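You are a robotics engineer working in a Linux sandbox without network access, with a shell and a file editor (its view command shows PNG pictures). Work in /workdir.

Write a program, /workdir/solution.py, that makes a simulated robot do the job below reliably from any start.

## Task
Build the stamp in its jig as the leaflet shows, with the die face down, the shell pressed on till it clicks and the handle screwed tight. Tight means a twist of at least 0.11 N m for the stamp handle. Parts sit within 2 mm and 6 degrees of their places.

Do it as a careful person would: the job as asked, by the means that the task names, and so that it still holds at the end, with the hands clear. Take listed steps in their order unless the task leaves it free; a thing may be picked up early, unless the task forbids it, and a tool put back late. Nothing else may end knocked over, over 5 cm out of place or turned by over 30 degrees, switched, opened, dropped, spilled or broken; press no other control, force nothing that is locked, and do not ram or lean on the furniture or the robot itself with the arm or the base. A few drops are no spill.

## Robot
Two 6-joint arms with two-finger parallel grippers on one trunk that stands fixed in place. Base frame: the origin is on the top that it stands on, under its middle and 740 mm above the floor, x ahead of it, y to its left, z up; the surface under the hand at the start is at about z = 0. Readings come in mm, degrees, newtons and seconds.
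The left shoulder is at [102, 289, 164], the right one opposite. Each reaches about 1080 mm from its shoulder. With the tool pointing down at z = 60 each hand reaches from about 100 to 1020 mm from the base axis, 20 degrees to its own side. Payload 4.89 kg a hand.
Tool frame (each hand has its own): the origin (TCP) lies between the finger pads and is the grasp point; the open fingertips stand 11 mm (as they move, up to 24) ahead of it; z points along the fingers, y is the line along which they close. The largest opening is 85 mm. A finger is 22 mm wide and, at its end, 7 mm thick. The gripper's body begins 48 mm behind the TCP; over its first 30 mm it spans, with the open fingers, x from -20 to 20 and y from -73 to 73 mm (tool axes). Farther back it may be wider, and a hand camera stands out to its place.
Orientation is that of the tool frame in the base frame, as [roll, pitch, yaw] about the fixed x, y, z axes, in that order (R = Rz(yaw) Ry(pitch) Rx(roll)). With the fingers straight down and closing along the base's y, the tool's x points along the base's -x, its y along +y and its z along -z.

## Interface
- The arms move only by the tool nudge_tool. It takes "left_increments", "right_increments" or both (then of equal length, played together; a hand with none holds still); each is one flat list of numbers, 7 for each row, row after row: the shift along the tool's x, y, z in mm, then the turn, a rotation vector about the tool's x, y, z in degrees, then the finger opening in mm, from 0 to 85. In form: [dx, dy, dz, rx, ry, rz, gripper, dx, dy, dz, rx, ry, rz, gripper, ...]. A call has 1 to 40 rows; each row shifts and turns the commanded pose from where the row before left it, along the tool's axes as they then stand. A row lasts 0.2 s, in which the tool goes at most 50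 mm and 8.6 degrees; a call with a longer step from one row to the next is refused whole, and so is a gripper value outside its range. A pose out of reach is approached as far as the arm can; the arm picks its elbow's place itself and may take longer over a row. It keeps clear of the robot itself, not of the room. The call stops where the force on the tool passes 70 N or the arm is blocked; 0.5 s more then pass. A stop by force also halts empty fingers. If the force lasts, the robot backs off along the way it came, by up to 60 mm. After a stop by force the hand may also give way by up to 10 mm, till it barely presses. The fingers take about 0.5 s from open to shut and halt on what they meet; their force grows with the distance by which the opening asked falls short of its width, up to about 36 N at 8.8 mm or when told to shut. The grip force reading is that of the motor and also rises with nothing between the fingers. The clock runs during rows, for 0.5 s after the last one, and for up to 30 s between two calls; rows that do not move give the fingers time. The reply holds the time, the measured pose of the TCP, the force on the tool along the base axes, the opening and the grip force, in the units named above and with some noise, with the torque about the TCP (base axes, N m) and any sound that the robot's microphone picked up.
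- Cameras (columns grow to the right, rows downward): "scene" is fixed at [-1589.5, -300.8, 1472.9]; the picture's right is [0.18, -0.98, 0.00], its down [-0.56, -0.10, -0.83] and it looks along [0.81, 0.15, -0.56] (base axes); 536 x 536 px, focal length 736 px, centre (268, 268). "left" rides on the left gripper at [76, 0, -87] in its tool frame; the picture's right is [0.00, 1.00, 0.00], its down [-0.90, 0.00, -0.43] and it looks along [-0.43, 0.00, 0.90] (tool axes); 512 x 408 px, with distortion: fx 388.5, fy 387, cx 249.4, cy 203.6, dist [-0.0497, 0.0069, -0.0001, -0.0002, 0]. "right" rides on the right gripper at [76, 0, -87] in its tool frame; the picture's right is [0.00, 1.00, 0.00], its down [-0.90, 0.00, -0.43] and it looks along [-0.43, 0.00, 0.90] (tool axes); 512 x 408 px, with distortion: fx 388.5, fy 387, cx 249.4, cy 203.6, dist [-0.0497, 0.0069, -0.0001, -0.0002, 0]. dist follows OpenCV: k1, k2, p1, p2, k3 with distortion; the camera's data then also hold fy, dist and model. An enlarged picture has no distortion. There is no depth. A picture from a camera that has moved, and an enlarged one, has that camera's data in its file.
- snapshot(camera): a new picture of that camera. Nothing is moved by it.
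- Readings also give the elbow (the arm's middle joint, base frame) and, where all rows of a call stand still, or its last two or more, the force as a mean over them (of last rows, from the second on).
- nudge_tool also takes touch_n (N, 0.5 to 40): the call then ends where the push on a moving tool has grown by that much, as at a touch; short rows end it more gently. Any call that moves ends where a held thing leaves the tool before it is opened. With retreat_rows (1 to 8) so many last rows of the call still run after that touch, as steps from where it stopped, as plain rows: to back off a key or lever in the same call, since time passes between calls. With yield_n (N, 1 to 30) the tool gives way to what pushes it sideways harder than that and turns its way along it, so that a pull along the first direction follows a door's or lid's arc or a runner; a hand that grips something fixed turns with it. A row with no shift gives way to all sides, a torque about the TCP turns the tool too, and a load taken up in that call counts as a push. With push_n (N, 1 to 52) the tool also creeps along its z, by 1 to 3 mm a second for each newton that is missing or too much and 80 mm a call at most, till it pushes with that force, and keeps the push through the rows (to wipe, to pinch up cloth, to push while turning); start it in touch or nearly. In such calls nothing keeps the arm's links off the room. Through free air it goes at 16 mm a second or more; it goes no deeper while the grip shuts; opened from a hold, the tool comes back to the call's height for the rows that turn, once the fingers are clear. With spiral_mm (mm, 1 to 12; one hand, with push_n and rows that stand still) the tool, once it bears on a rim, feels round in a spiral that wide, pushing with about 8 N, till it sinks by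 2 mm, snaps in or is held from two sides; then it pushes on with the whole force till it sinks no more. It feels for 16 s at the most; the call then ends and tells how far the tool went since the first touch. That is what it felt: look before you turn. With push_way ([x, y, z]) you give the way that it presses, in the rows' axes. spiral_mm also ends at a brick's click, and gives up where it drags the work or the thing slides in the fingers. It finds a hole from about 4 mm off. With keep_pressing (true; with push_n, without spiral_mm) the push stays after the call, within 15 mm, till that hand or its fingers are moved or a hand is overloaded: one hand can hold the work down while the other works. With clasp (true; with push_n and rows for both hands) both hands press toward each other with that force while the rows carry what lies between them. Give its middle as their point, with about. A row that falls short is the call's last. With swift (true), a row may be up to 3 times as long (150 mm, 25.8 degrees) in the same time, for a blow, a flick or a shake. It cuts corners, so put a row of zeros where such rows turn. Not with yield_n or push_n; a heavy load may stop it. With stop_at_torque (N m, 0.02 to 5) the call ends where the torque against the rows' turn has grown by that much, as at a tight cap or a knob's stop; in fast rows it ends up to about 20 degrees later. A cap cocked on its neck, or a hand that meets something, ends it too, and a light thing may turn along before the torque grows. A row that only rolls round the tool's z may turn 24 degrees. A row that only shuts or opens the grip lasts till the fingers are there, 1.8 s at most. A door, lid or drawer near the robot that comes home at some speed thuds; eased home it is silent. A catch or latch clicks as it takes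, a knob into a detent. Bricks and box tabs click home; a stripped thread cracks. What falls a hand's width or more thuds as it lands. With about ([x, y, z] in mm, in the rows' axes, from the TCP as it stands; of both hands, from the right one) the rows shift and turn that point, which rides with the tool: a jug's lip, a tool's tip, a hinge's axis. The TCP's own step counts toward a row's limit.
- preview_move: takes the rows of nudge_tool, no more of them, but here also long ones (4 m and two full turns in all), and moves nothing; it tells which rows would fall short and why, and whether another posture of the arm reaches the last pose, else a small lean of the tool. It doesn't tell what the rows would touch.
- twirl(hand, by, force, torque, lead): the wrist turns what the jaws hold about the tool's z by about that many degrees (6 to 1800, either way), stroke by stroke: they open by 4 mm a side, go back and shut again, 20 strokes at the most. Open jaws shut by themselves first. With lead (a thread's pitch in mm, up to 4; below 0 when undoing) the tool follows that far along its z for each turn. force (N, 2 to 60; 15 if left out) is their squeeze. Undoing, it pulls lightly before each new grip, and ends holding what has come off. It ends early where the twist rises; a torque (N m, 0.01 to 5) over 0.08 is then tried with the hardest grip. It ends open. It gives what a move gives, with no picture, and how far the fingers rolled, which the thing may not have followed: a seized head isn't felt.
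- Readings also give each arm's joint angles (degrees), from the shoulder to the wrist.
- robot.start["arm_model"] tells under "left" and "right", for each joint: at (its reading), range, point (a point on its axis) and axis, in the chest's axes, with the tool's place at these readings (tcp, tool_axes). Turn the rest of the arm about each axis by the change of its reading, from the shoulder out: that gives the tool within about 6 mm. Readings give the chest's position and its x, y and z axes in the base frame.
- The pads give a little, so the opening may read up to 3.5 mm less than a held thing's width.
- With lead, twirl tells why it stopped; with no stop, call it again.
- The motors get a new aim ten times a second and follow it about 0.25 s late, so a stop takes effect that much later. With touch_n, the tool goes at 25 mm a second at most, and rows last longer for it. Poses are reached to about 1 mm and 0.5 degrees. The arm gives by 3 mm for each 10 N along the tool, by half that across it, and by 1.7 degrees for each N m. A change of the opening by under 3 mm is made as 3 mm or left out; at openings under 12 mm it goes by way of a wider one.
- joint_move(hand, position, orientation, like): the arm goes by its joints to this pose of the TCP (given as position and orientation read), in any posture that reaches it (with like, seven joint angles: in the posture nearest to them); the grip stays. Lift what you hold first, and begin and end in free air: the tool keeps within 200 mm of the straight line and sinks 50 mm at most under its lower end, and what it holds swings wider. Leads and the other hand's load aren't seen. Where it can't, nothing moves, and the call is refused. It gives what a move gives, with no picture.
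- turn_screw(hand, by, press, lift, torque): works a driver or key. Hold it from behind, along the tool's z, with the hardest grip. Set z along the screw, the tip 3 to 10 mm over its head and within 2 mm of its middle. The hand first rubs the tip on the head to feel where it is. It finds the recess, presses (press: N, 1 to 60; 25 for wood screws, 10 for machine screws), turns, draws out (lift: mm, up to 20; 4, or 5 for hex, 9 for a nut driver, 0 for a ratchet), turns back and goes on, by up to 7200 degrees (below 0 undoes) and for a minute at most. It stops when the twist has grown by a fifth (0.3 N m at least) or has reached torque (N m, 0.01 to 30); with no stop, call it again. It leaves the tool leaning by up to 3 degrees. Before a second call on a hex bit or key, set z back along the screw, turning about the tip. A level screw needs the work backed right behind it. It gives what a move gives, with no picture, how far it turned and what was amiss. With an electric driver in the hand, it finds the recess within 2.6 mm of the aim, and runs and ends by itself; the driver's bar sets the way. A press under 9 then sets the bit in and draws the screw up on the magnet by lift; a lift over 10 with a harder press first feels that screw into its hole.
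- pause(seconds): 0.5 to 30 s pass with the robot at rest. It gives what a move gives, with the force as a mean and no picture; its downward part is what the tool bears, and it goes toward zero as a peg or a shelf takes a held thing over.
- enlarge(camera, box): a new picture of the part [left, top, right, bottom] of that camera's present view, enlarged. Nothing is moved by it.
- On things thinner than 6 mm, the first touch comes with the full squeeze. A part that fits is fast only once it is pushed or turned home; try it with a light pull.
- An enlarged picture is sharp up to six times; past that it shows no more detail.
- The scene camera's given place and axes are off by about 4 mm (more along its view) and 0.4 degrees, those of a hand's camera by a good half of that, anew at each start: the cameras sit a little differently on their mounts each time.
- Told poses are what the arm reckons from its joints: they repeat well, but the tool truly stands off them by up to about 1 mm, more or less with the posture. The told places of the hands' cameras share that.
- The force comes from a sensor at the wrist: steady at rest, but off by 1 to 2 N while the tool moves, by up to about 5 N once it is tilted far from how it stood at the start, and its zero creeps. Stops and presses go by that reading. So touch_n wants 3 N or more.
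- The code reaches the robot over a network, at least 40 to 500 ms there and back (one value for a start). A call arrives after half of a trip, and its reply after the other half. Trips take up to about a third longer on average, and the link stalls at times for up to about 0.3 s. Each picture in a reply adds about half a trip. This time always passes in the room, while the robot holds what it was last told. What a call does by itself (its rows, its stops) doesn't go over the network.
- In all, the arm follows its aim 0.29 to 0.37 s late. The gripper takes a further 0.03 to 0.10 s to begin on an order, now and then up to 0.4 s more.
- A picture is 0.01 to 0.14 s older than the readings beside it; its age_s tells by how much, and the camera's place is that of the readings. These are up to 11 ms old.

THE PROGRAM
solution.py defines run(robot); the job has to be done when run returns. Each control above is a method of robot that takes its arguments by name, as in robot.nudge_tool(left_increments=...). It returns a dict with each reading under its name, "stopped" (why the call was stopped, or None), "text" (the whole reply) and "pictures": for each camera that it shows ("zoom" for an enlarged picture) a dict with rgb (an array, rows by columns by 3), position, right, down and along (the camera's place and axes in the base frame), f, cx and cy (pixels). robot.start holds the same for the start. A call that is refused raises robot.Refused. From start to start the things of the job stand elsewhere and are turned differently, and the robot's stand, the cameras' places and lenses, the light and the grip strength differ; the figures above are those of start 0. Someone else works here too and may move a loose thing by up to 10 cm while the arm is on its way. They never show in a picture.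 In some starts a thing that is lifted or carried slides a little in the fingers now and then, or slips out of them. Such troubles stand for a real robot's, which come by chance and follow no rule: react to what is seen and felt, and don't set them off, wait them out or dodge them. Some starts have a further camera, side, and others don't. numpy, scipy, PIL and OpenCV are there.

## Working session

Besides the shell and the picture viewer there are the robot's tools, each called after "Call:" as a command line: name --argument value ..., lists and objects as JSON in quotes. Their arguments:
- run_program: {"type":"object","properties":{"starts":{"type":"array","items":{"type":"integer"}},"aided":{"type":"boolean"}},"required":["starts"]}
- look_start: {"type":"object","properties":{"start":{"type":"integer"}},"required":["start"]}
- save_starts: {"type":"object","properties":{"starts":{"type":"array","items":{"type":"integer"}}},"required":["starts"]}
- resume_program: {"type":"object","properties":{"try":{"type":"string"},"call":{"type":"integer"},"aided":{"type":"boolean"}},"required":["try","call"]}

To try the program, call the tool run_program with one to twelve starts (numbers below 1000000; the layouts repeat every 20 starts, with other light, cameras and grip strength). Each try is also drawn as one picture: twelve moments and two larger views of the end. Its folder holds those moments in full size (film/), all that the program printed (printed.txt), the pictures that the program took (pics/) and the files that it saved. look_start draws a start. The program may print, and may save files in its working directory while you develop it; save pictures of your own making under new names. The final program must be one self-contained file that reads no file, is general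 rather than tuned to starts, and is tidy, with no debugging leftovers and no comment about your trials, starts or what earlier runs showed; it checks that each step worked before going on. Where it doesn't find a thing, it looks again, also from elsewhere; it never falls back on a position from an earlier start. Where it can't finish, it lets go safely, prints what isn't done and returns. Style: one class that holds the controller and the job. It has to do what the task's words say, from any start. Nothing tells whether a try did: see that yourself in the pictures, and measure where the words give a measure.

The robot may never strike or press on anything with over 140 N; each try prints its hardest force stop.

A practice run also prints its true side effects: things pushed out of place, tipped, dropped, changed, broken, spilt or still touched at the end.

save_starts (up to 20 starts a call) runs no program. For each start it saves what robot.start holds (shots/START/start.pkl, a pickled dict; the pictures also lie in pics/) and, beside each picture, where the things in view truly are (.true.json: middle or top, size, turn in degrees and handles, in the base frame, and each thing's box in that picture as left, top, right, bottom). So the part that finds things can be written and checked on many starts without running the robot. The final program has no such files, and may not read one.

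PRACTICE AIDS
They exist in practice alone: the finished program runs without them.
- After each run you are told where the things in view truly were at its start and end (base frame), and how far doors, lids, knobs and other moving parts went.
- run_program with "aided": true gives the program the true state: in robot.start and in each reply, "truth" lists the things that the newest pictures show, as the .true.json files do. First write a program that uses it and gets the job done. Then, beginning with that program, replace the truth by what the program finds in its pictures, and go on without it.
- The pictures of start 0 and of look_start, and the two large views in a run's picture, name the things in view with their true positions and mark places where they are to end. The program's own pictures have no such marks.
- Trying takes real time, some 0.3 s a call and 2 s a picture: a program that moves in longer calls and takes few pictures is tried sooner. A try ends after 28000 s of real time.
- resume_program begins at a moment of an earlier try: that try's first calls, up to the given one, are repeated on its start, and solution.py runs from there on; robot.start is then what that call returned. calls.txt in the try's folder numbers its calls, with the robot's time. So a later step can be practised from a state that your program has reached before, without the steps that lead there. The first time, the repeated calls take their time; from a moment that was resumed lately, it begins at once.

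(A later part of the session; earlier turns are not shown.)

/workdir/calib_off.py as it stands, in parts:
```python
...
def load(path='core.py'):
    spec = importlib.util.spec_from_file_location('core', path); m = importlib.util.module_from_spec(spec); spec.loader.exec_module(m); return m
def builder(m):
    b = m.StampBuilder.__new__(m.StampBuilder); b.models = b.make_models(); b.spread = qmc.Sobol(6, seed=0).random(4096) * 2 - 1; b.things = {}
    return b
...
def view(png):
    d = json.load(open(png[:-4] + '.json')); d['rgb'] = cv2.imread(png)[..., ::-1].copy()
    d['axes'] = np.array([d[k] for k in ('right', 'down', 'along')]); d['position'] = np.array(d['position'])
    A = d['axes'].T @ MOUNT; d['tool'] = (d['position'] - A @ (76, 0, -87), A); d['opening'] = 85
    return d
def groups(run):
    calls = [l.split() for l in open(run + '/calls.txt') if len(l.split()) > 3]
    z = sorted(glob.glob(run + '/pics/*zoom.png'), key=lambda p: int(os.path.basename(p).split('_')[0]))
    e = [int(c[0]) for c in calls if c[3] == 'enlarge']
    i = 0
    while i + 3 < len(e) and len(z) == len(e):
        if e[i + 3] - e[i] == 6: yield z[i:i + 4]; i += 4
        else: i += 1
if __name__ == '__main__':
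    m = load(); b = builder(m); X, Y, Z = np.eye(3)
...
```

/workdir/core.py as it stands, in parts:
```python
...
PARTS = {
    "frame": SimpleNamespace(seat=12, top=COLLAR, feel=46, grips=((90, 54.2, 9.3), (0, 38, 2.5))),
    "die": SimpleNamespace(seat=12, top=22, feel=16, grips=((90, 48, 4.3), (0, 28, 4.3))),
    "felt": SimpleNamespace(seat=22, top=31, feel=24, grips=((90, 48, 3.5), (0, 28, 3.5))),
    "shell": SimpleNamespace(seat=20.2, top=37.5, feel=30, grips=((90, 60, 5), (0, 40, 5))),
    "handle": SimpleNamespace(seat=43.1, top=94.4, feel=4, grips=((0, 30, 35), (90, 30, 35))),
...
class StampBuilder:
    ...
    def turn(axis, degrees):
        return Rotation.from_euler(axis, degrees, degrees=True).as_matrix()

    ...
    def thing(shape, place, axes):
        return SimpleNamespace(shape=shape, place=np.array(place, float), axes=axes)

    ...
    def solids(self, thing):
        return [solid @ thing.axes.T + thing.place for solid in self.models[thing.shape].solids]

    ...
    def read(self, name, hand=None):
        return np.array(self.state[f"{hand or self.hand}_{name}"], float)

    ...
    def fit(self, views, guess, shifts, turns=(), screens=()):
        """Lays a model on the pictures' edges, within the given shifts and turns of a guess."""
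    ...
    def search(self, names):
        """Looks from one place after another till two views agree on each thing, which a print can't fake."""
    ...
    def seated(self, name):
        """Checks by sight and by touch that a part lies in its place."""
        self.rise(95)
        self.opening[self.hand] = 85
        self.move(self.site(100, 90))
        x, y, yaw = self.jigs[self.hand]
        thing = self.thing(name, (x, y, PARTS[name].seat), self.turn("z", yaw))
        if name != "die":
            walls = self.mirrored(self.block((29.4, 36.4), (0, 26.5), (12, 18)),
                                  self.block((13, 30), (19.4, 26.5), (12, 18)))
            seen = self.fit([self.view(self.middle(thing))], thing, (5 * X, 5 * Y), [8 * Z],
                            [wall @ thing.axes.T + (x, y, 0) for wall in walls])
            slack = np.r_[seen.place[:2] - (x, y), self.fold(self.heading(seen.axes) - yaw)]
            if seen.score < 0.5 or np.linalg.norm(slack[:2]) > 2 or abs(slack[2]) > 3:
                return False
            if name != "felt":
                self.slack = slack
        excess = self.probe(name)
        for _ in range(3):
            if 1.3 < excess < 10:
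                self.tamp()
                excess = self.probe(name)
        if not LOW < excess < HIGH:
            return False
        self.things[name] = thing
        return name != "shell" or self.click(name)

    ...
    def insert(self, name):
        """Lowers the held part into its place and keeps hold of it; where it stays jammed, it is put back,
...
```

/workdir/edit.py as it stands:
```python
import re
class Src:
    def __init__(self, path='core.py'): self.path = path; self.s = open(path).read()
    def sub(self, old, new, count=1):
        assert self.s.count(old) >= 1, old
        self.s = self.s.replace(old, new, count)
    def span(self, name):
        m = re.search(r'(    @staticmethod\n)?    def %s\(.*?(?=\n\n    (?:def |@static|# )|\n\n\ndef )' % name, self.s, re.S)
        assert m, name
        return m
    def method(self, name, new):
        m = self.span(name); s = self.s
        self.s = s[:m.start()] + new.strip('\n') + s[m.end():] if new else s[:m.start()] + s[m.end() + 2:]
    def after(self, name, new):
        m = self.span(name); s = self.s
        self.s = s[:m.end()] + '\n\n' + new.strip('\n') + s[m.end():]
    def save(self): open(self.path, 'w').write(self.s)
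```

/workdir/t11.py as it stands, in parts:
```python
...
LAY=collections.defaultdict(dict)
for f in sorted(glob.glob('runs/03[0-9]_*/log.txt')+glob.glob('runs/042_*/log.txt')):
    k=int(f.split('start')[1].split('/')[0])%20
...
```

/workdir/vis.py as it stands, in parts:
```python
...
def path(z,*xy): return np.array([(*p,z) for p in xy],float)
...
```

```bash
cd /workdir; nproc; cat > calib_all.py <<'EOF'
import sys, re, pickle
from calib_off import *
from multiprocessing import Pool
m = load(); b = builder(m); X, Y, Z = np.eye(3)
def state(run):
    out, done = [], 0
    if not os.path.exists(run + '/log.txt'): return None
    names = list(m.PARTS)
    for l in open(run + '/log.txt'):
        k = re.match(r'install\((\w+)', l)
        if k: done = names.index(k[1])
        if re.match(r' *calibrate\(', l): out.append(done)
    return out
def solve(views, done, use):
    place, axes, error = np.r_[np.mean([v['tool'][0] for v in views], 0)[:2], 0], b.turn('z', 90), np.zeros(3)
    system = np.vstack([np.c_[X, Y, -v["tool"][1]] for v in views]); res = []
    screens = [s for n in list(m.PARTS)[:done] for s in b.solids(b.thing(n, place + m.PARTS[n].seat * Z, axes))] if use else []
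    for shifts in ((10 * X, 10 * Y), (4 * X, 4 * Y, 6 * Z), (2 * X, 2 * Y)):
        fits = [b.fit([dict(v, position=v["position"] + v["tool"][1] @ error)], b.thing("jig", place, axes), shifts, [2 * Z], screens) for v in views]
        measured = np.concatenate([f.place for f in fits]); sol = np.linalg.lstsq(system, measured, rcond=None)[0]
        place[:2], error = sol[:2], error + sol[2:]
        axes = Rotation.from_matrix([f.axes for f in fits]).mean().as_matrix()
        res.append(np.abs(system @ sol - measured).max())
    return place[:2] - np.round(place[:2] / 10) * 10, error, np.array(res), np.mean([f.score for f in fits])
def job(a):
    g, done = a
    views = [view(p) for p in g]
    return g[0], done, solve(views, done, False), solve(views, done, True) if done else None
def jobs():
    out = [(g, 4 if i else 0) for i, g in enumerate(groups('runs/059_start456783'))]
    for run in sorted(glob.glob('runs/0[2-5]*')):
        st = state(run)
        if not st or not os.path.exists(run + '/calls.txt'): continue
        gs = list(groups(run))
        if len(gs) == len(st): out += list(zip(gs, st))
    return out
if __name__ == '__main__':
    J = jobs(); print(len(J), np.bincount([j[1] for j in J]))
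    with Pool(os.cpu_count()) as p: R = p.map(job, J)
    pickle.dump(R, open('calib_all.pkl', 'wb'))
    for name, done, old, new in R:
        if done or old[3] < 0.6 or old[2].max() > 1:
            print(name[5:].replace('/pics', ''), done, *[f'| {r[0].round(1)} {r[1].round(1)} res {r[2].round(1)} {r[3]:.2f}' for r in (old, new) if r])
    s = np.array([r[2][3] for r in R if r[1] == 0]); print('empty', len(s), np.percentile(s, [0, 1, 5, 50, 100]).round(2))
EOF
OMP_NUM_THREADS=1 timeout 570 python calib_all.py
```

```text
2
240 [188  17   8  17  10]
059_start456783/217_zoom.png 4 | [-0.2  0.1] [-0.8 -1.6  0.9] res [0.3 3.7 0.7] 0.48 | [-0.1 -0.3] [-0.5 -1.4  0.2] res [0.3 1.5 0.5] 0.62
059_start456783/237_zoom.png 4 | [-0.2  0. ] [-0.7 -1.5  0.8] res [0.3 3.5 0.6] 0.48 | [-0.2 -0.4] [-0.3 -1.3 -0.4] res [0.3 0.7 0.3] 0.62
059_start456783/257_zoom.png 4 | [-0.1  0.1] [-0.6 -1.5  0.8] res [0.4 3.8 0.5] 0.47 | [-0.  -0.3] [-0.2 -1.3 -0.4] res [0.4 0.6 0.4] 0.63
021_start10/021_zoom.png 0 | [-0.8  0. ] [ 5.6 -1.3 -5.8] res [1.6 0.9 0.2] 0.66
021_start11/142_zoom.png 3 | [ 0.1 -1.1] [ 4.2  0.1 -5.6] res [2.7 3.7 0.2] 0.55 | [ 0.1 -1.3] [ 4.6  0.1 -6.8] res [2.7 0.7 0.2] 0.64
021_start12/021_zoom.png 0 | [-0.5 -0.7] [ 0.8  2.4 -2.2] res [2.5 0.9 0.3] 0.65
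021_start14/110_zoom.png 2 | [ 1.7 -0.4] [0.8 2.  0.5] res [0.2 1.2 0.2] 0.61 | [ 1.7 -0.4] [0.9 1.9 0.5] res [0.2 1.2 0.2] 0.62
021_start15/135_zoom.png 3 | [-0.7 -0.2] [ 1.  -1.4  2.6] res [0.5 0.7 0.2] 0.64 | [-0.7 -0.3] [ 1.  -1.4  2.6] res [0.6 0.7 0.2] 0.65
022_start11/161_zoom.png 3 | [ 0.1 -1.1] [ 4.7  0.  -6.9] res [2.7 0.6 0.3] 0.63 | [ 0.1 -1.1] [ 4.7  0.  -6.9] res [2.6 0.7 0.3] 0.65
022_start14/133_zoom.png 2 | [ 1.6 -0.5] [0.8 1.9 0.4] res [0.3 0.9 0.3] 0.61 | [ 1.5 -0.5] [0.8 1.9 0.4] res [0.2 0.9 0.3] 0.62
023_start8/021_zoom.png 0 | [-0.7 -1.3] [ 1.   2.9 -2.6] res [0.6 1.1 0.1] 0.65
023_start9/419_zoom.png 1 | [ 0.7 -0.3] [-0.3  1.6  0. ] res [0.3 0.6 0.3] 0.64 | [ 0.7 -0.3] [-0.2  1.6 -0.2] res [0.3 0.8 0.2] 0.65
024_start4/018_zoom.png 0 | [-0.9  0.3] [-0.   2.6 -0.6] res [2.4 0.6 0.3] 0.68
024_start5/364_zoom.png 1 | [-0.9 -0.6] [-0.1  1.9 -0.4] res [0.1 0.2 0.1] 0.58 | [-0.9 -0.5] [-0.2  1.9 -0.3] res [0.1 0.1 0.1] 0.60
026_start10/021_zoom.png 0 | [-0.7 -0. ] [ 5.6 -1.2 -5.8] res [1.6 0.8 0.1] 0.65
026_start11/413_zoom.png 3 | [ 0.1 -1.1] [ 4.6  0.1 -6.9] res [1.2 0.7 0.3] 0.62 | [ 0.1 -1.1] [ 4.6  0.1 -6.9] res [1.8 0.7 0.4] 0.63
026_start14/330_zoom.png 2 | [ 1.6 -0.3] [0.8 1.9 0.4] res [0.3 1.  0.2] 0.61 | [ 1.6 -0.3] [0.8 1.9 0.3] res [0.2 1.  0.2] 0.62
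026_start15/387_zoom.png 3 | [-0.6 -0.4] [ 0.9 -1.4  2.5] res [0.6 0.8 0.2] 0.63 | [-0.6 -0.4] [ 0.9 -1.4  2.5] res [0.5 0.7 0.2] 0.65
026_start19/205_zoom.png 1 | [ 0.4 -0. ] [-1.3 -2.3 -1.3] res [0.3 1.1 0.2] 0.65 | [ 0.4 -0. ] [-1.4 -2.3 -1. ] res [0.3 0.5 0.2] 0.66
026_start3/537_zoom.png 4 | [ 0.8 -0.2] [ 1.5  2.4 -6.6] res [1.3 0.7 0.2] 0.58 | [ 0.7 -0.2] [ 1.5  2.4 -6.4] res [2.7 0.4 0.2] 0.68
027_start10/021_zoom.png 0 | [-0.8  0. ] [ 5.6 -1.2 -5.8] res [1.7 1.  0.3] 0.65
027_start11/481_zoom.png 3 | [ 0.2 -1.2] [ 4.5  0.2 -6.5] res [2.5 0.8 0.2] 0.62 | [ 0.2 -1.2] [ 4.6  0.1 -6.7] res [2.4 0.7 0.2] 0.63
028_start9/021_zoom.png 0 | [-0.3  0.7] [-3.9  1.1  3.4] res [1.3 0.6 0.1] 0.68
029_start9/021_zoom.png 0 | [-0.1  0.6] [-3.9  1.2  3.3] res [1.3 0.5 0.1] 0.69
030_start10/021_zoom.png 0 | [-0.8  0. ] [ 5.6 -1.3 -5.6] res [1.8 2.7 0.2] 0.66
030_start11/286_zoom.png 3 | [ 0.1 -1. ] [ 4.1  0.1 -5.6] res [2.7 3.5 0.1] 0.57 | [ 0.1 -1.2] [ 4.6  0.1 -7.1] res [2.7 0.8 0.3] 0.64
030_start14/102_zoom.png 2 | [ 1.6 -0.4] [0.8 1.7 0.4] res [0.2 1.  0.2] 0.61 | [ 1.5 -0.4] [0.7 1.7 0.4] res [0.3 0.9 0.1] 0.63
030_start15/159_zoom.png 3 | [-0.7 -0.3] [ 0.9 -1.4  2.6] res [0.6 0.7 0.2] 0.62 | [-0.6 -0.3] [ 0.9 -1.4  2.5] res [0.6 0.7 0.2] 0.64
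030_start19/092_zoom.png 1 | [ 0.4 -0. ] [-1.4 -2.4 -0.7] res [0.2 0.7 0.3] 0.64 | [ 0.4 -0. ] [-1.4 -2.4 -0.9] res [0.2 0.7 0.3] 0.64
030_start3/172_zoom.png 4 | [ 0.7 -0.2] [ 1.4  2.3 -6. ] res [1.2 0.8 0.3] 0.58 | [ 0.7 -0.2] [ 1.5  2.4 -6.5] res [2.7 0.6 0.2] 0.68
034_start20/018_zoom.png 0 | [1.2 1.6] [-0.8 -1.9  3.3] res [1.3 0.9 0.2] 0.66
034_start23/018_zoom.png 0 | [0.5 1.5] [-2.   1.1  4.3] res [1.6 0.8 0.3] 0.68
034_start23/099_zoom.png 0 | [ 0.8 -0.8] [-1.4 -1.  -3.4] res [1.1 0.7 0.1] 0.69
034_start26/018_zoom.png 0 | [-0.1 -1.3] [ 0.   0.3 -3.4] res [1.3 0.5 0.2] 0.64
034_start31/584_zoom.png 3 | [-0.2 -0.6] [-0.8 -0.3 -2.2] res [0.1 1.  0.3] 0.63 | [-0.2 -0.6] [-0.9 -0.3 -2.1] res [0.1 0.9 0.3] 0.65
034_start39/018_zoom.png 0 | [0.5 0. ] [-0.9 -0.7 -0.7] res [2.5 0.5 0.2] 0.65
034_start39/162_zoom.png 1 | [-0.8 -0.1] [ 0.2 -0.6 -0.3] res [0.3 0.5 0.3] 0.63 | [-0.8 -0.1] [ 0.2 -0.6 -0.4] res [0.1 0.6 0.3] 0.63
035_start39/193_zoom.png 1 | [-0.8 -0.2] [ 0.3 -0.6 -0.3] res [0.3 0.6 0.3] 0.63 | [-0.8 -0.2] [ 0.3 -0.6 -0.4] res [0.3 0.6 0.3] 0.64
038_start9/025_zoom.png 0 | [-0.2  0.6] [-3.9  1.2  3.4] res [1.1 0.5 0.3] 0.68
039_start41/018_zoom.png 0 | [-0.6  0.7] [ 0.9 -1.  -1.2] res [0.1 1.1 0.3] 0.64
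039_start43/018_zoom.png 0 | [ 1. -0.] [ 2.7  1.6 -3.3] res [1.2 0.6 0.1] 0.67
039_start43/168_zoom.png 4 | [-1.2 -0.4] [-1.5 -0.9  0.4] res [0.4 1.  0.6] 0.57 | [-1.1 -0.7] [-1.4 -0.7 -0. ] res [0.4 0.5 0.4] 0.67
039_start47/018_zoom.png 0 | [-0.  -0.3] [-2.6 -1.6  2.6] res [0.4 2.9 0.2] 0.62
039_start48/021_zoom.png 0 | [-0.2  1.1] [ 3.9  2.1 -6.5] res [1.4 0.5 0.2] 0.68
039_start49/035_zoom.png 0 | [-0.6 -0.2] [-1.9  2.2  7. ] res [2.9 0.5 0.2] 0.60
039_start51/138_zoom.png 3 | [-0.5 -0.7] [-2.3 -1.2  0.8] res [0.3 3.  0.1] 0.60 | [-0.5 -0.8] [-2.1 -1.2  0.1] res [0.3 0.9 0.2] 0.63
042_start1003/244_zoom.png 4 | [-0.4  0.7] [ 0.5 -0.1 -0.2] res [0.4 0.6 0.5] 0.58 | [-0.4  0.6] [ 0.6 -0.  -0.4] res [0.4 0.7 0.3] 0.66
042_start1011/159_zoom.png 3 | [ 1.  -0.5] [-1.5  1.2  1.5] res [0.4 0.7 0.3] 0.63 | [ 1.  -0.6] [-1.5  1.2  1.5] res [0.4 0.7 0.4] 0.64
042_start1014/114_zoom.png 2 | [ 1.5 -0.8] [-0.2 -0.8  0.3] res [0.2 0.5 0.3] 0.64 | [ 1.5 -0.8] [-0.2 -0.8  0.3] res [0.1 0.5 0.2] 0.65
042_start9167/018_zoom.png 0 | [-0.3 -1.1] [ 1.8  0.2 -4.3] res [1.  0.9 0.3] 0.67
043_start303/140_zoom.png 1 | [0.1 0.7] [-3.3 -0.7  3.4] res [1.2 0.5 0.2] 0.63 | [0.1 0.7] [-3.3 -0.7  3.3] res [0.9 0.5 0.2] 0.64
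043_start305/018_zoom.png 0 | [-0.   0.8] [ 0.6  0.8 -3.4] res [1.  0.8 0.2] 0.68
043_start307/017_zoom.png 0 | [0.7 1. ] [ 1.6 -5.  -1.4] res [4.1 0.8 0.2] 0.62
043_start315/021_zoom.png 0 | [0.8 0.3] [-2.   0.3  5.4] res [1.  0.6 0.2] 0.68
043_start315/180_zoom.png 3 | [-0.5 -0.2] [ 0.3  2.  -4.2] res [0.5 0.6 0.2] 0.65 | [-0.5 -0.2] [ 0.3  1.9 -4.2] res [0.7 0.7 0.2] 0.66
043_start318/201_zoom.png 1 | [ 1.7 -0.4] [-2.6 -2.4  1.5] res [0.4 0.5 0.3] 0.65 | [ 1.7 -0.4] [-2.6 -2.4  1.4] res [0.4 0.5 0.3] 0.65
043_start323/018_zoom.png 0 | [ 1.3 -0.3] [ 1.4 -0.4  0.2] res [0.2 1.  0.1] 0.65
043_start323/142_zoom.png 1 | [-0.4 -0.5] [0.5 1.8 0.1] res [0.1 1.3 0.1] 0.61 | [-0.4 -0.5] [0.5 1.8 0.1] res [0.1 1.2 0.1] 0.61
043_start335/021_zoom.png 0 | [ 0.7 -0.1] [ 0.8 -0.5 -5.4] res [1.4 0.6 0.2] 0.67
043_start335/156_zoom.png 3 | [-0.5 -0.9] [-2.4  1.8  2.4] res [0.6 0.5 0.3] 0.64 | [-0.5 -0.9] [-2.4  1.8  2.4] res [0.5 0.5 0.3] 0.65
045_start305/018_zoom.png 0 | [-0.1  0.7] [ 0.6  0.8 -3.4] res [1.1 0.7 0.1] 0.67
045_start307/017_zoom.png 0 | [0.7 0.8] [ 1.4 -4.9 -1.3] res [2.7 0.5 0.2] 0.64
045_start311/152_zoom.png 3 | [ 0.3 -1.5] [-0.3  0.1  2.7] res [0.7 0.5 0.3] 0.64 | [ 0.3 -1.5] [-0.3  0.1  2.7] res [0.7 0.4 0.4] 0.65
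050_start403/322_zoom.png 4 | [-0.4  1. ] [0.9 0.9 1.1] res [0.2 1.2 0.4] 0.56 | [-0.4  0.8] [1.  0.9 0.7] res [0.2 0.5 0.3] 0.67
050_start407/018_zoom.png 0 | [ 0.8 -0.8] [ 0.1 -1.4  0.7] res [0.3 1.  0.2] 0.63
050_start408/022_zoom.png 0 | [-1.1  0.2] [ 1.7  0.7 -0.9] res [0.1 1.  0.2] 0.65
050_start408/201_zoom.png 3 | [1.2 0.2] [-0.3 -0.1 -0.5] res [0.3 1.1 0.3] 0.63 | [1.2 0.2] [-0.3 -0.1 -0.5] res [0.3 1.  0.3] 0.65
050_start409/142_zoom.png 2 | [-0.5 -0.8] [-0.7  1.7  1.7] res [0.3 0.3 0.2] 0.65 | [-0.5 -0.7] [-0.8  1.7  1.6] res [0.3 0.3 0.1] 0.66
050_start410/232_zoom.png 1 | [ 1.1 -0.7] [ 2.7 -0.4 -2.9] res [0.5 0.7 0.3] 0.64 | [ 1.1 -0.7] [ 2.7 -0.4 -2.9] res [0.5 0.8 0.3] 0.65
050_start411/018_zoom.png 0 | [0.8 0. ] [ 1.6 -0.7 -5.2] res [1.5 0.5 0.1] 0.68
050_start414/021_zoom.png 0 | [-0.5 -0.5] [ 3.4  1.6 -4.1] res [1.2 1.1 0.3] 0.64
050_start415/168_zoom.png 3 | [-0.5 -0.7] [ 1.1 -1.3  2.7] res [0.3 0.6 0.3] 0.63 | [-0.5 -0.7] [ 1.1 -1.3  2.7] res [0.6 0.5 0.4] 0.65
050_start418/018_zoom.png 0 | [0.8 0.7] [ 2.9 -3.2 -4.3] res [1.  0.5 0.2] 0.66
050_start419/139_zoom.png 1 | [ 0.9 -0.7] [ 1.9  0.8 -4.8] res [1.2 0.7 0.4] 0.65 | [ 0.9 -0.7] [ 1.9  0.8 -4.9] res [1.5 0.8 0.4] 0.65
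051_start410/160_zoom.png 1 | [ 1.  -0.8] [ 2.7 -0.3 -3.2] res [0.4 1.  0.3] 0.64 | [ 1.  -0.7] [ 2.6 -0.3 -3. ] res [0.8 0.8 0.3] 0.64
051_start412/201_zoom.png 4 | [0.9 0.6] [ 1.  -0.1 -0.4] res [0.5 0.6 0.5] 0.56 | [0.9 0.5] [ 1.  -0.1 -0.6] res [0.3 0.7 0.5] 0.64
051_start427/018_zoom.png 0 | [0.  0.8] [-3.9  0.6  2.9] res [1.2 0.9 0.2] 0.66
051_start427/166_zoom.png 2 | [ 0.4 -0.9] [-3.4 -0.9  2.2] res [0.5 0.5 0.3] 0.65 | [ 0.4 -0.9] [-3.4 -0.9  2.2] res [0.5 0.5 0.3] 0.66
051_start430/139_zoom.png 1 | [ 0.5 -0.3] [ 4.1 -1.5 -1.6] res [0.2 0.6 0.4] 0.64 | [ 0.5 -0.3] [ 4.1 -1.5 -1.7] res [0.2 0.6 0.4] 0.64
051_start439/134_zoom.png 1 | [0.3 0.3] [ 0.2 -2.1  0.1] res [0.3 0.8 0.3] 0.64 | [0.3 0.3] [ 0.1 -2.1  0.2] res [0.4 0.7 0.3] 0.64
052_start407/193_zoom.png 3 | [-0.9  0.9] [-1.8 -0.3  2.9] res [0.8 0.7 0.1] 0.62 | [-0.9  0.9] [-1.8 -0.3  2.9] res [0.5 0.7 0.2] 0.63
052_start409/182_zoom.png 2 | [-0.4 -0.8] [-0.8  1.6  1.5] res [0.2 0.5 0.2] 0.65 | [-0.4 -0.7] [-0.8  1.6  1.5] res [0.2 0.5 0.2] 0.65
052_start411/018_zoom.png 0 | [0.9 0.1] [ 1.7 -0.7 -5.2] res [1.3 0.6 0.2] 0.68
052_start414/021_zoom.png 0 | [-0.6 -0.5] [ 3.4  1.6 -4. ] res [1.2 0.7 0.3] 0.65
052_start418/018_zoom.png 0 | [0.8 0.6] [ 3.  -3.1 -4.3] res [1.  0.7 0.3] 0.65
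052_start430/170_zoom.png 1 | [ 0.5 -0.4] [ 4.3 -1.5 -1.8] res [0.3 0.7 0.1] 0.64 | [ 0.5 -0.4] [ 4.2 -1.5 -1.7] res [0.3 0.5 0.1] 0.66
053_start502/024_zoom.png 0 | [0.7 0.4] [ 1.4 -1.7 -1.2] res [0.  1.3 0.2] 0.65
053_start503/461_zoom.png 4 | [-0.5 -1.3] [-0.5  2.9  3.2] res [0.4 0.4 0.4] 0.57 | [-0.6 -1.3] [-0.4  3.   3.1] res [0.3 0.4 0.4] 0.66
053_start506/018_zoom.png 0 | [ 1.1 -0.2] [0.8 1.3 0.4] res [2.3 0.7 0.2] 0.65
053_start516/107_zoom.png 1 | [ 0.2 -1. ] [-0.2  1.7  2.7] res [0.9 0.7 0.2] 0.61 | [ 0.2 -1. ] [-0.2  1.7  2.7] res [0.8 0.7 0.2] 0.63
053_start519/126_zoom.png 1 | [0.4 0.6] [ 1.7  1.4 -0.8] res [0.4 0.6 0.4] 0.65 | [0.4 0.6] [ 1.7  1.4 -0.8] res [0.2 0.6 0.4] 0.66
empty 188 [0.6  0.62 0.63 0.66 0.71]
```

```bash
cd /workdir; cat > /tmp/e.py <<'EOF'
import sys; sys.path.insert(0, '/workdir')
from edit import Src
s = Src()
s.sub('''        """Sees the jig from four sides, which gives its place and the error of the camera's mount."""
''', '''        """Sees the jig from four sides, which gives its place and the error of the camera's mount."""
        built = [solid for name in PARTS if name not in self.todo for solid in self.solids(self.things[name])]
''')
s.sub('''            for shifts in ((10 * X, 10 * Y), (4 * X, 4 * Y, 6 * Z), (2 * X, 2 * Y)):
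''', '''            for shifts in ((10 * X, 10 * Y), (4 * X, 4 * Y, 6 * Z), (2 * X, 2 * Y, 3 * Z), (2 * X, 2 * Y)):
''')
s.sub('''self.thing("jig", place, axes), shifts, [2 * Z]) for view in views]''', '''self.thing("jig", place, axes), shifts, [2 * Z], built) for view in views]''')
s.sub('''np.mean([fit.score for fit in fits]) > 0.5:''', '''np.mean([fit.score for fit in fits]) > 0.45:''')
s.save()
EOF
python /tmp/e.py; diff core_052.py core.py
cat > margins.py <<'EOF'
import re, glob, numpy as np, collections
D = collections.defaultdict(list)
for f in sorted(glob.glob('runs/0[3-9]*/log.txt')):
    if f[5:8] < '034': continue
    L = open(f).read().split('\n'); ctx = None; run = f.split('/')[1]
    for i, l in enumerate(L):
        m = re.match(r' *(look_at|seated)\(', l)
        if m: ctx = m[1]
        m = re.match(r' *fit <shape=([a-z ]+) place=\[([^\]]+)\] score=([\d.]+) yaw=([-\d.]+).*true \[([^\]]+)\] y([-\d.]+) t(\d+)', l)
        if m:
            p = np.array(m[2].split(','), float); t = np.array(m[5].split(','), float); tilt = int(m[7]); err = np.linalg.norm(p[:2] - t[:2])
            good = (err < 3 and tilt < 3) if m[1] != 'lying handle' else (err < 17 and 80 < tilt < 90)
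            if ctx == 'seated': good = good and abs(t[2] - dict(frame=20, felt=26.5, shell=34).get(m[1], 0)) < 2.5
            D[ctx, m[1], 'good' if good else 'bad'].append((float(m[3]), run, i))
        m = re.match(r' *BADGE (\w+) ([-\d.]+) (-?\d) true .* t(\d+)', l)
        if m and int(m[4]) < 3 and float(re.search(r'score=([\d.]+)', L[i - 1])[1]) > 0.65: D['badge', m[1], ctx].append((float(m[2]), run, i))
        m = re.match(r' *probe\((\w+)', l)
        if m: pn = m[1]
        m = re.match(r' *<probe -> ([-\d.]+)', l)
        if m and re.match(r' *<(seated|click|screw) -> True', L[i + 1]): D['probe', pn, L[i + 1].split()[0]].append((float(m[1]), run, i))
for k, v in sorted(D.items(), key=str):
    s = np.array([x[0] for x in v]); v.sort()
    print(k, len(s), np.percentile(s, [0, 1, 5, 50, 95, 99, 100]).round(2), v[0][1:], v[-1][1:])
EOF
python margins.py
```

```text
480a481
>         built = [solid for name in PARTS if name not in self.todo for solid in self.solids(self.things[name])]
493c494
<             for shifts in ((10 * X, 10 * Y), (4 * X, 4 * Y, 6 * Z), (2 * X, 2 * Y)):
---
>             for shifts in ((10 * X, 10 * Y), (4 * X, 4 * Y, 6 * Z), (2 * X, 2 * Y, 3 * Z), (2 * X, 2 * Y)):
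495c496
<                                  self.thing("jig", place, axes), shifts, [2 * Z]) for view in views]
---
>                                  self.thing("jig", place, axes), shifts, [2 * Z], built) for view in views]
500c501
<             if np.abs(system @ solution - measured).max() < 1 and np.mean([fit.score for fit in fits]) > 0.5:
---
>             if np.abs(system @ solution - measured).max() < 1 and np.mean([fit.score for fit in fits]) > 0.45:
('badge', 'die', 'look_at') 153 [-0.41 -0.41 -0.4  -0.36 -0.3  -0.26 -0.24] ('050_start411', 126) ('043_start301', 142)
('badge', 'shell', 'look_at') 138 [0.95 0.97 0.98 1.03 1.1  1.13 1.16] ('043_start315', 178) ('039_start48', 120)
('badge', 'shell', 'seated') 93 [0.96 0.99 0.99 1.03 1.11 1.13 1.14] ('045_start309', 187) ('052_start401', 180)
('look_at', 'die', 'bad') 3 [0.03 0.03 0.03 0.04 0.72 0.78 0.79] ('045_start311', 30) ('034_start29', 283)
('look_at', 'die', 'good') 200 [0.85 0.91 0.94 0.97 0.98 0.99 0.99] ('035_start26', 187) ('053_start512', 192)
('look_at', 'felt', 'bad') 6 [0.44 0.44 0.44 0.46 0.86 0.96 0.98] ('043_start307', 400) ('034_start23', 454)
('look_at', 'felt', 'good') 160 [0.89 0.93 0.96 0.98 0.98 0.99 0.99] ('053_start513', 247) ('052_start409', 32)
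('look_at', 'frame', 'bad') 4 [0.01 0.01 0.01 0.02 0.05 0.05 0.05] ('034_start23', 36) ('034_start24', 35)
('look_at', 'frame', 'good') 190 [0.19 0.2  0.23 0.83 0.88 0.91 0.92] ('043_start310', 324) ('034_start24', 50)
('look_at', 'handle', 'bad') 8 [0.06 0.06 0.07 0.15 0.22 0.23 0.23] ('034_start37', 716) ('053_start503', 556)
('look_at', 'handle', 'good') 161 [0.67 0.72 0.74 0.79 0.83 0.83 0.83] ('034_start31', 660) ('053_start519', 542)
('look_at', 'lying handle', 'good') 216 [0.78 0.78 0.79 0.86 0.89 0.89 0.9 ] ('038_start5', 169) ('050_start403', 289)
('look_at', 'shell', 'bad') 1 [0.01 0.01 0.01 0.01 0.01 0.01 0.01] ('050_start407', 30) ('050_start407', 30)
('look_at', 'shell', 'good') 159 [0.52 0.69 0.81 0.93 0.96 0.96 0.97] ('042_start1003', 138) ('042_start6104', 117)
('probe', 'die', '<seated') 104 [-0.76 -0.46 -0.36  0.14  0.54  0.74  0.84] ('039_start47', 79) ('038_start4', 78)
('probe', 'felt', '<seated') 102 [-0.98 -0.78 -0.58  0.02  0.52  0.62  0.72] ('039_start47', 106) ('038_start2', 107)
('probe', 'frame', '<seated') 107 [-0.61 -0.61 -0.48  0.09  0.59  0.78  0.79] ('038_start17', 123) ('038_start4', 51)
('probe', 'handle', '<click') 98 [-0.56 -0.56 -0.46  0.14  0.64  0.75  0.94] ('038_start17', 336) ('038_start4', 273)
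('probe', 'shell', '<click') 102 [-1.88 -1.78 -1.68 -1.08 -0.58 -0.48 -0.38] ('039_start47', 197) ('038_start2', 142)
('seated', 'felt', 'bad') 38 [0.02 0.02 0.03 0.06 0.3  0.76 0.77] ('034_start25', 379) ('034_start20', 352)
('seated', 'felt', 'good') 101 [0.57 0.59 0.6  0.66 0.74 0.75 0.76] ('051_start430', 165) ('042_start7125', 102)
('seated', 'frame', 'bad') 43 [0.04 0.04 0.04 0.09 0.19 0.45 0.59] ('034_start24', 61) ('034_start23', 116)
('seated', 'frame', 'good') 107 [0.87 0.87 0.89 0.92 0.93 0.94 0.94] ('038_start13', 48) ('043_start335', 65)
('seated', 'shell', 'bad') 26 [0.06 0.06 0.06 0.08 0.18 0.19 0.19] ('034_start20', 475) ('053_start506', 319)
('seated', 'shell', 'good') 102 [0.87 0.89 0.9  0.94 0.97 0.97 0.99] ('038_start17', 203) ('039_start51', 138)
```

```bash
cd /workdir; cat >> margins.py <<'EOF'
print()
for k in [('look_at', 'frame', 'good'), ('look_at', 'handle', 'good'), ('look_at', 'shell', 'good')]:
    for sc, run, i in D[k][:14]:
        if sc < 0.75: print(run, i, open(f'runs/{run}/log.txt').read().split('\n')[i].strip()[:170])
for k in [('seated', 'felt', 'bad'), ('seated', 'frame', 'bad'), ('look_at', 'felt', 'bad'), ('look_at', 'die', 'bad')]:
    for sc, run, i in D[k][-5:]:
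        if sc > 0.2: print(k, run, i, open(f'runs/{run}/log.txt').read().split('\n')[i].strip()[:170])
EOF
python margins.py | sed -n '/^$/,$p'
```

```text
043_start310 324 fit <shape=frame place=[91.1,39.9,0] score=0.19 yaw=53.8> from [91.2,40.1,0] true [91,40,8] y54.0 t0 #422
043_start310 107 fit <shape=frame place=[90.9,40.3,0] score=0.2 yaw=-126.6> from [91.1,40.1,0] true [91,40,8] y54.0 t0 #127
043_start310 281 fit <shape=frame place=[91.1,40.1,0] score=0.2 yaw=-126.2> from [91.2,40.2,0] true [91,40,8] y54.0 t0 #363
043_start310 136 fit <shape=frame place=[91.1,40.4,0] score=0.21 yaw=52.9> from [91.5,38.5,0] true [91,40,8] y54.0 t0 #165
043_start310 151 fit <shape=frame place=[91.2,39.8,0] score=0.21 yaw=-125.8> from [91,40.1,0] true [91,40,8] y54.0 t0 #186
043_start310 238 fit <shape=frame place=[91.2,40,0] score=0.21 yaw=53.8> from [91,40.2,0] true [91,40,8] y54.0 t0 #304
043_start310 309 fit <shape=frame place=[91.7,39.4,0] score=0.21 yaw=55.6> from [91.4,37.9,0] true [91,40,8] y54.0 t0 #401
043_start310 92 fit <shape=frame place=[91.3,39.8,0] score=0.22 yaw=54.1> from [91.5,38.1,0] true [91,40,8] y54.0 t0 #106
043_start310 180 fit <shape=frame place=[91.2,39.7,0] score=0.22 yaw=54.3> from [91.2,38.5,0] true [91,40,8] y54.0 t0 #224
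043_start310 195 fit <shape=frame place=[91.4,39.9,0] score=0.23 yaw=-125.5> from [91.2,40.2,0] true [91,40,8] y54.0 t0 #245
043_start310 223 fit <shape=frame place=[91.3,39.9,0] score=0.23 yaw=54.5> from [91.6,38.3,0] true [91,40,8] y54.0 t0 #283
043_start310 266 fit <shape=frame place=[91.3,39.6,0] score=0.24 yaw=55.2> from [91.5,38.6,0] true [91,40,8] y54.0 t0 #342
034_start28 110 fit <shape=frame place=[271.5,-27.5,0] score=0.73 yaw=93.2> from [271.8,-27.4,0] true [272,-27,8] y-87.0 t0 #127
038_start13 35 fit <shape=frame place=[169,66.7,0] score=0.74 yaw=95.2> from [169.3,66,0] true [169,67,8] y95.0 t0 #39
034_start31 660 fit <shape=handle place=[139.9,-106.1,0] score=0.67 yaw=147.4> from [140.4,-93.7,0] true [140,-106,28] y169.0 t0 #699
034_start33 638 fit <shape=handle place=[202.3,98.6,0] score=0.72 yaw=153.9> from [201.3,94.2,0] true [202,99,28] y81.0 t0 #672
034_start33 690 fit <shape=handle place=[200.7,92.8,0] score=0.72 yaw=-16.7> from [200.3,92.8,0] true [201,93,28] y-131.0 t0 #722
039_start51 197 fit <shape=handle place=[140.8,-93,0] score=0.73 yaw=-87> from [140.4,-91.6,0] true [141,-93,28] y100.0 t0 #178
045_start307 247 fit <shape=handle place=[200.5,92.9,0] score=0.73 yaw=86.3> from [200.7,92,0] true [201,93,28] y-78.0 t0 #202
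052_start401 237 fit <shape=handle place=[201.9,-92.1,0] score=0.73 yaw=-87> from [201.4,-90.6,0] true [202,-92,28] y100.0 t0 #196
053_start505 482 fit <shape=handle place=[180.5,93,0] score=0.73 yaw=-12.2> from [180.6,91.6,0] true [181,94,28] y-77.0 t0 #616
039_start49 191 fit <shape=handle place=[201.2,91.6,0] score=0.74 yaw=91.1> from [201.5,90.4,0] true [201,92,28] y-80.0 t0 #160
042_start1010 192 fit <shape=handle place=[198.1,90.8,0] score=0.74 yaw=89> from [198.2,89.5,0] true [198,90,28] y-78.0 t0 #147
050_start401 227 fit <shape=handle place=[199.7,-91.8,0] score=0.74 yaw=-99.6> from [199.6,-90.1,0] true [200,-92,28] y103.0 t0 #182
050_start418 265 fit <shape=handle place=[201.6,93.2,0] score=0.74 yaw=82.8> from [201.4,92.2,0] true [202,93,28] y-78.0 t0 #242
042_start1003 138 fit <shape=shell place=[75.8,-64.7,0] score=0.52 yaw=32.8> from [76.1,-64.4,0] true [76,-64,14] y-147.0 t0 #113
042_start1003 160 fit <shape=shell place=[75.7,-64.5,0] score=0.57 yaw=32.9> from [74.2,-67.1,0] true [76,-64,14] y-147.0 t0 #129
('seated', 'felt', 'bad') 034_start20 400 fit <shape=felt place=[291.1,53,22] score=0.23 yaw=97.3> from [290.2,50.6,22] true [292,29,33] y101.0 t0 #448
('seated', 'felt', 'bad') 053_start508 168 fit <shape=felt place=[342.4,-51.8,22] score=0.23 yaw=99.7> from [340,-50.1,22] true [336,-28,33] y99.0 t0 #159
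('seated', 'felt', 'bad') 034_start23 466 fit <shape=felt place=[241.2,-49.8,22] score=0.73 yaw=89.8> from [240.3,-50.1,22] true [241,-50,27] y-90.0 t180 #525
('seated', 'felt', 'bad') 034_start20 352 fit <shape=felt place=[287,55.4,22] score=0.77 yaw=86.5> from [290.2,50.6,22] true [285,56,33] y-93.0 t0 #389
('seated', 'frame', 'bad') 035_start26 47 fit <shape=frame place=[289.4,-2.89,12] score=0.26 yaw=97.8> from [290.1,-0.34,12] true [287,-12,26] y100.0 t0 #51
('seated', 'frame', 'bad') 034_start23 116 fit <shape=frame place=[235,-53.3,12] score=0.59 yaw=99.7> from [240.3,-50.1,12] true [232,-54,26] y-80.0 t0 #153
('look_at', 'felt', 'bad') 043_start307 211 fit <shape=felt place=[404,199.2,0] score=0.45 yaw=-129.9> from [404.7,198.4,0] true [437,344,5] y114.0 t0 #252
('look_at', 'felt', 'bad') 043_start307 352 fit <shape=felt place=[403.6,199.8,0] score=0.45 yaw=50.1> from [404,199.4,0] true [437,344,5] y114.0 t0 #471
('look_at', 'felt', 'bad') 043_start307 163 fit <shape=felt place=[407.2,196.6,0] score=0.48 yaw=50.1> from [404.9,198.3,0] true [437,344,5] y114.0 t0 #182
('look_at', 'felt', 'bad') 043_start307 305 fit <shape=felt place=[407,197.2,0] score=0.48 yaw=50.1> from [404.8,199,0] true [437,344,5] y114.0 t0 #396
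('look_at', 'felt', 'bad') 034_start23 454 fit <shape=felt place=[169,-56.8,0] score=0.98 yaw=-89.2> from [168.8,-57,0] true [169,-57,5] y-89.0 t180 #509
('look_at', 'die', 'bad') 034_start29 283 fit <shape=die place=[265.5,3.4,0] score=0.79 yaw=87.7> from [265.1,1.65,0] true [266,4,5] y88.0 t180 #324
```

```bash
cd /workdir; sed -i 's/if seen.score < 0.5 or/if seen.score < 0.4 or/' core.py; awk 'length>120{print FILENAME": "FNR}' core.py; cp core.py core_060.py; cat core.py dev.py > solution.py
```

```text
(no output)
```

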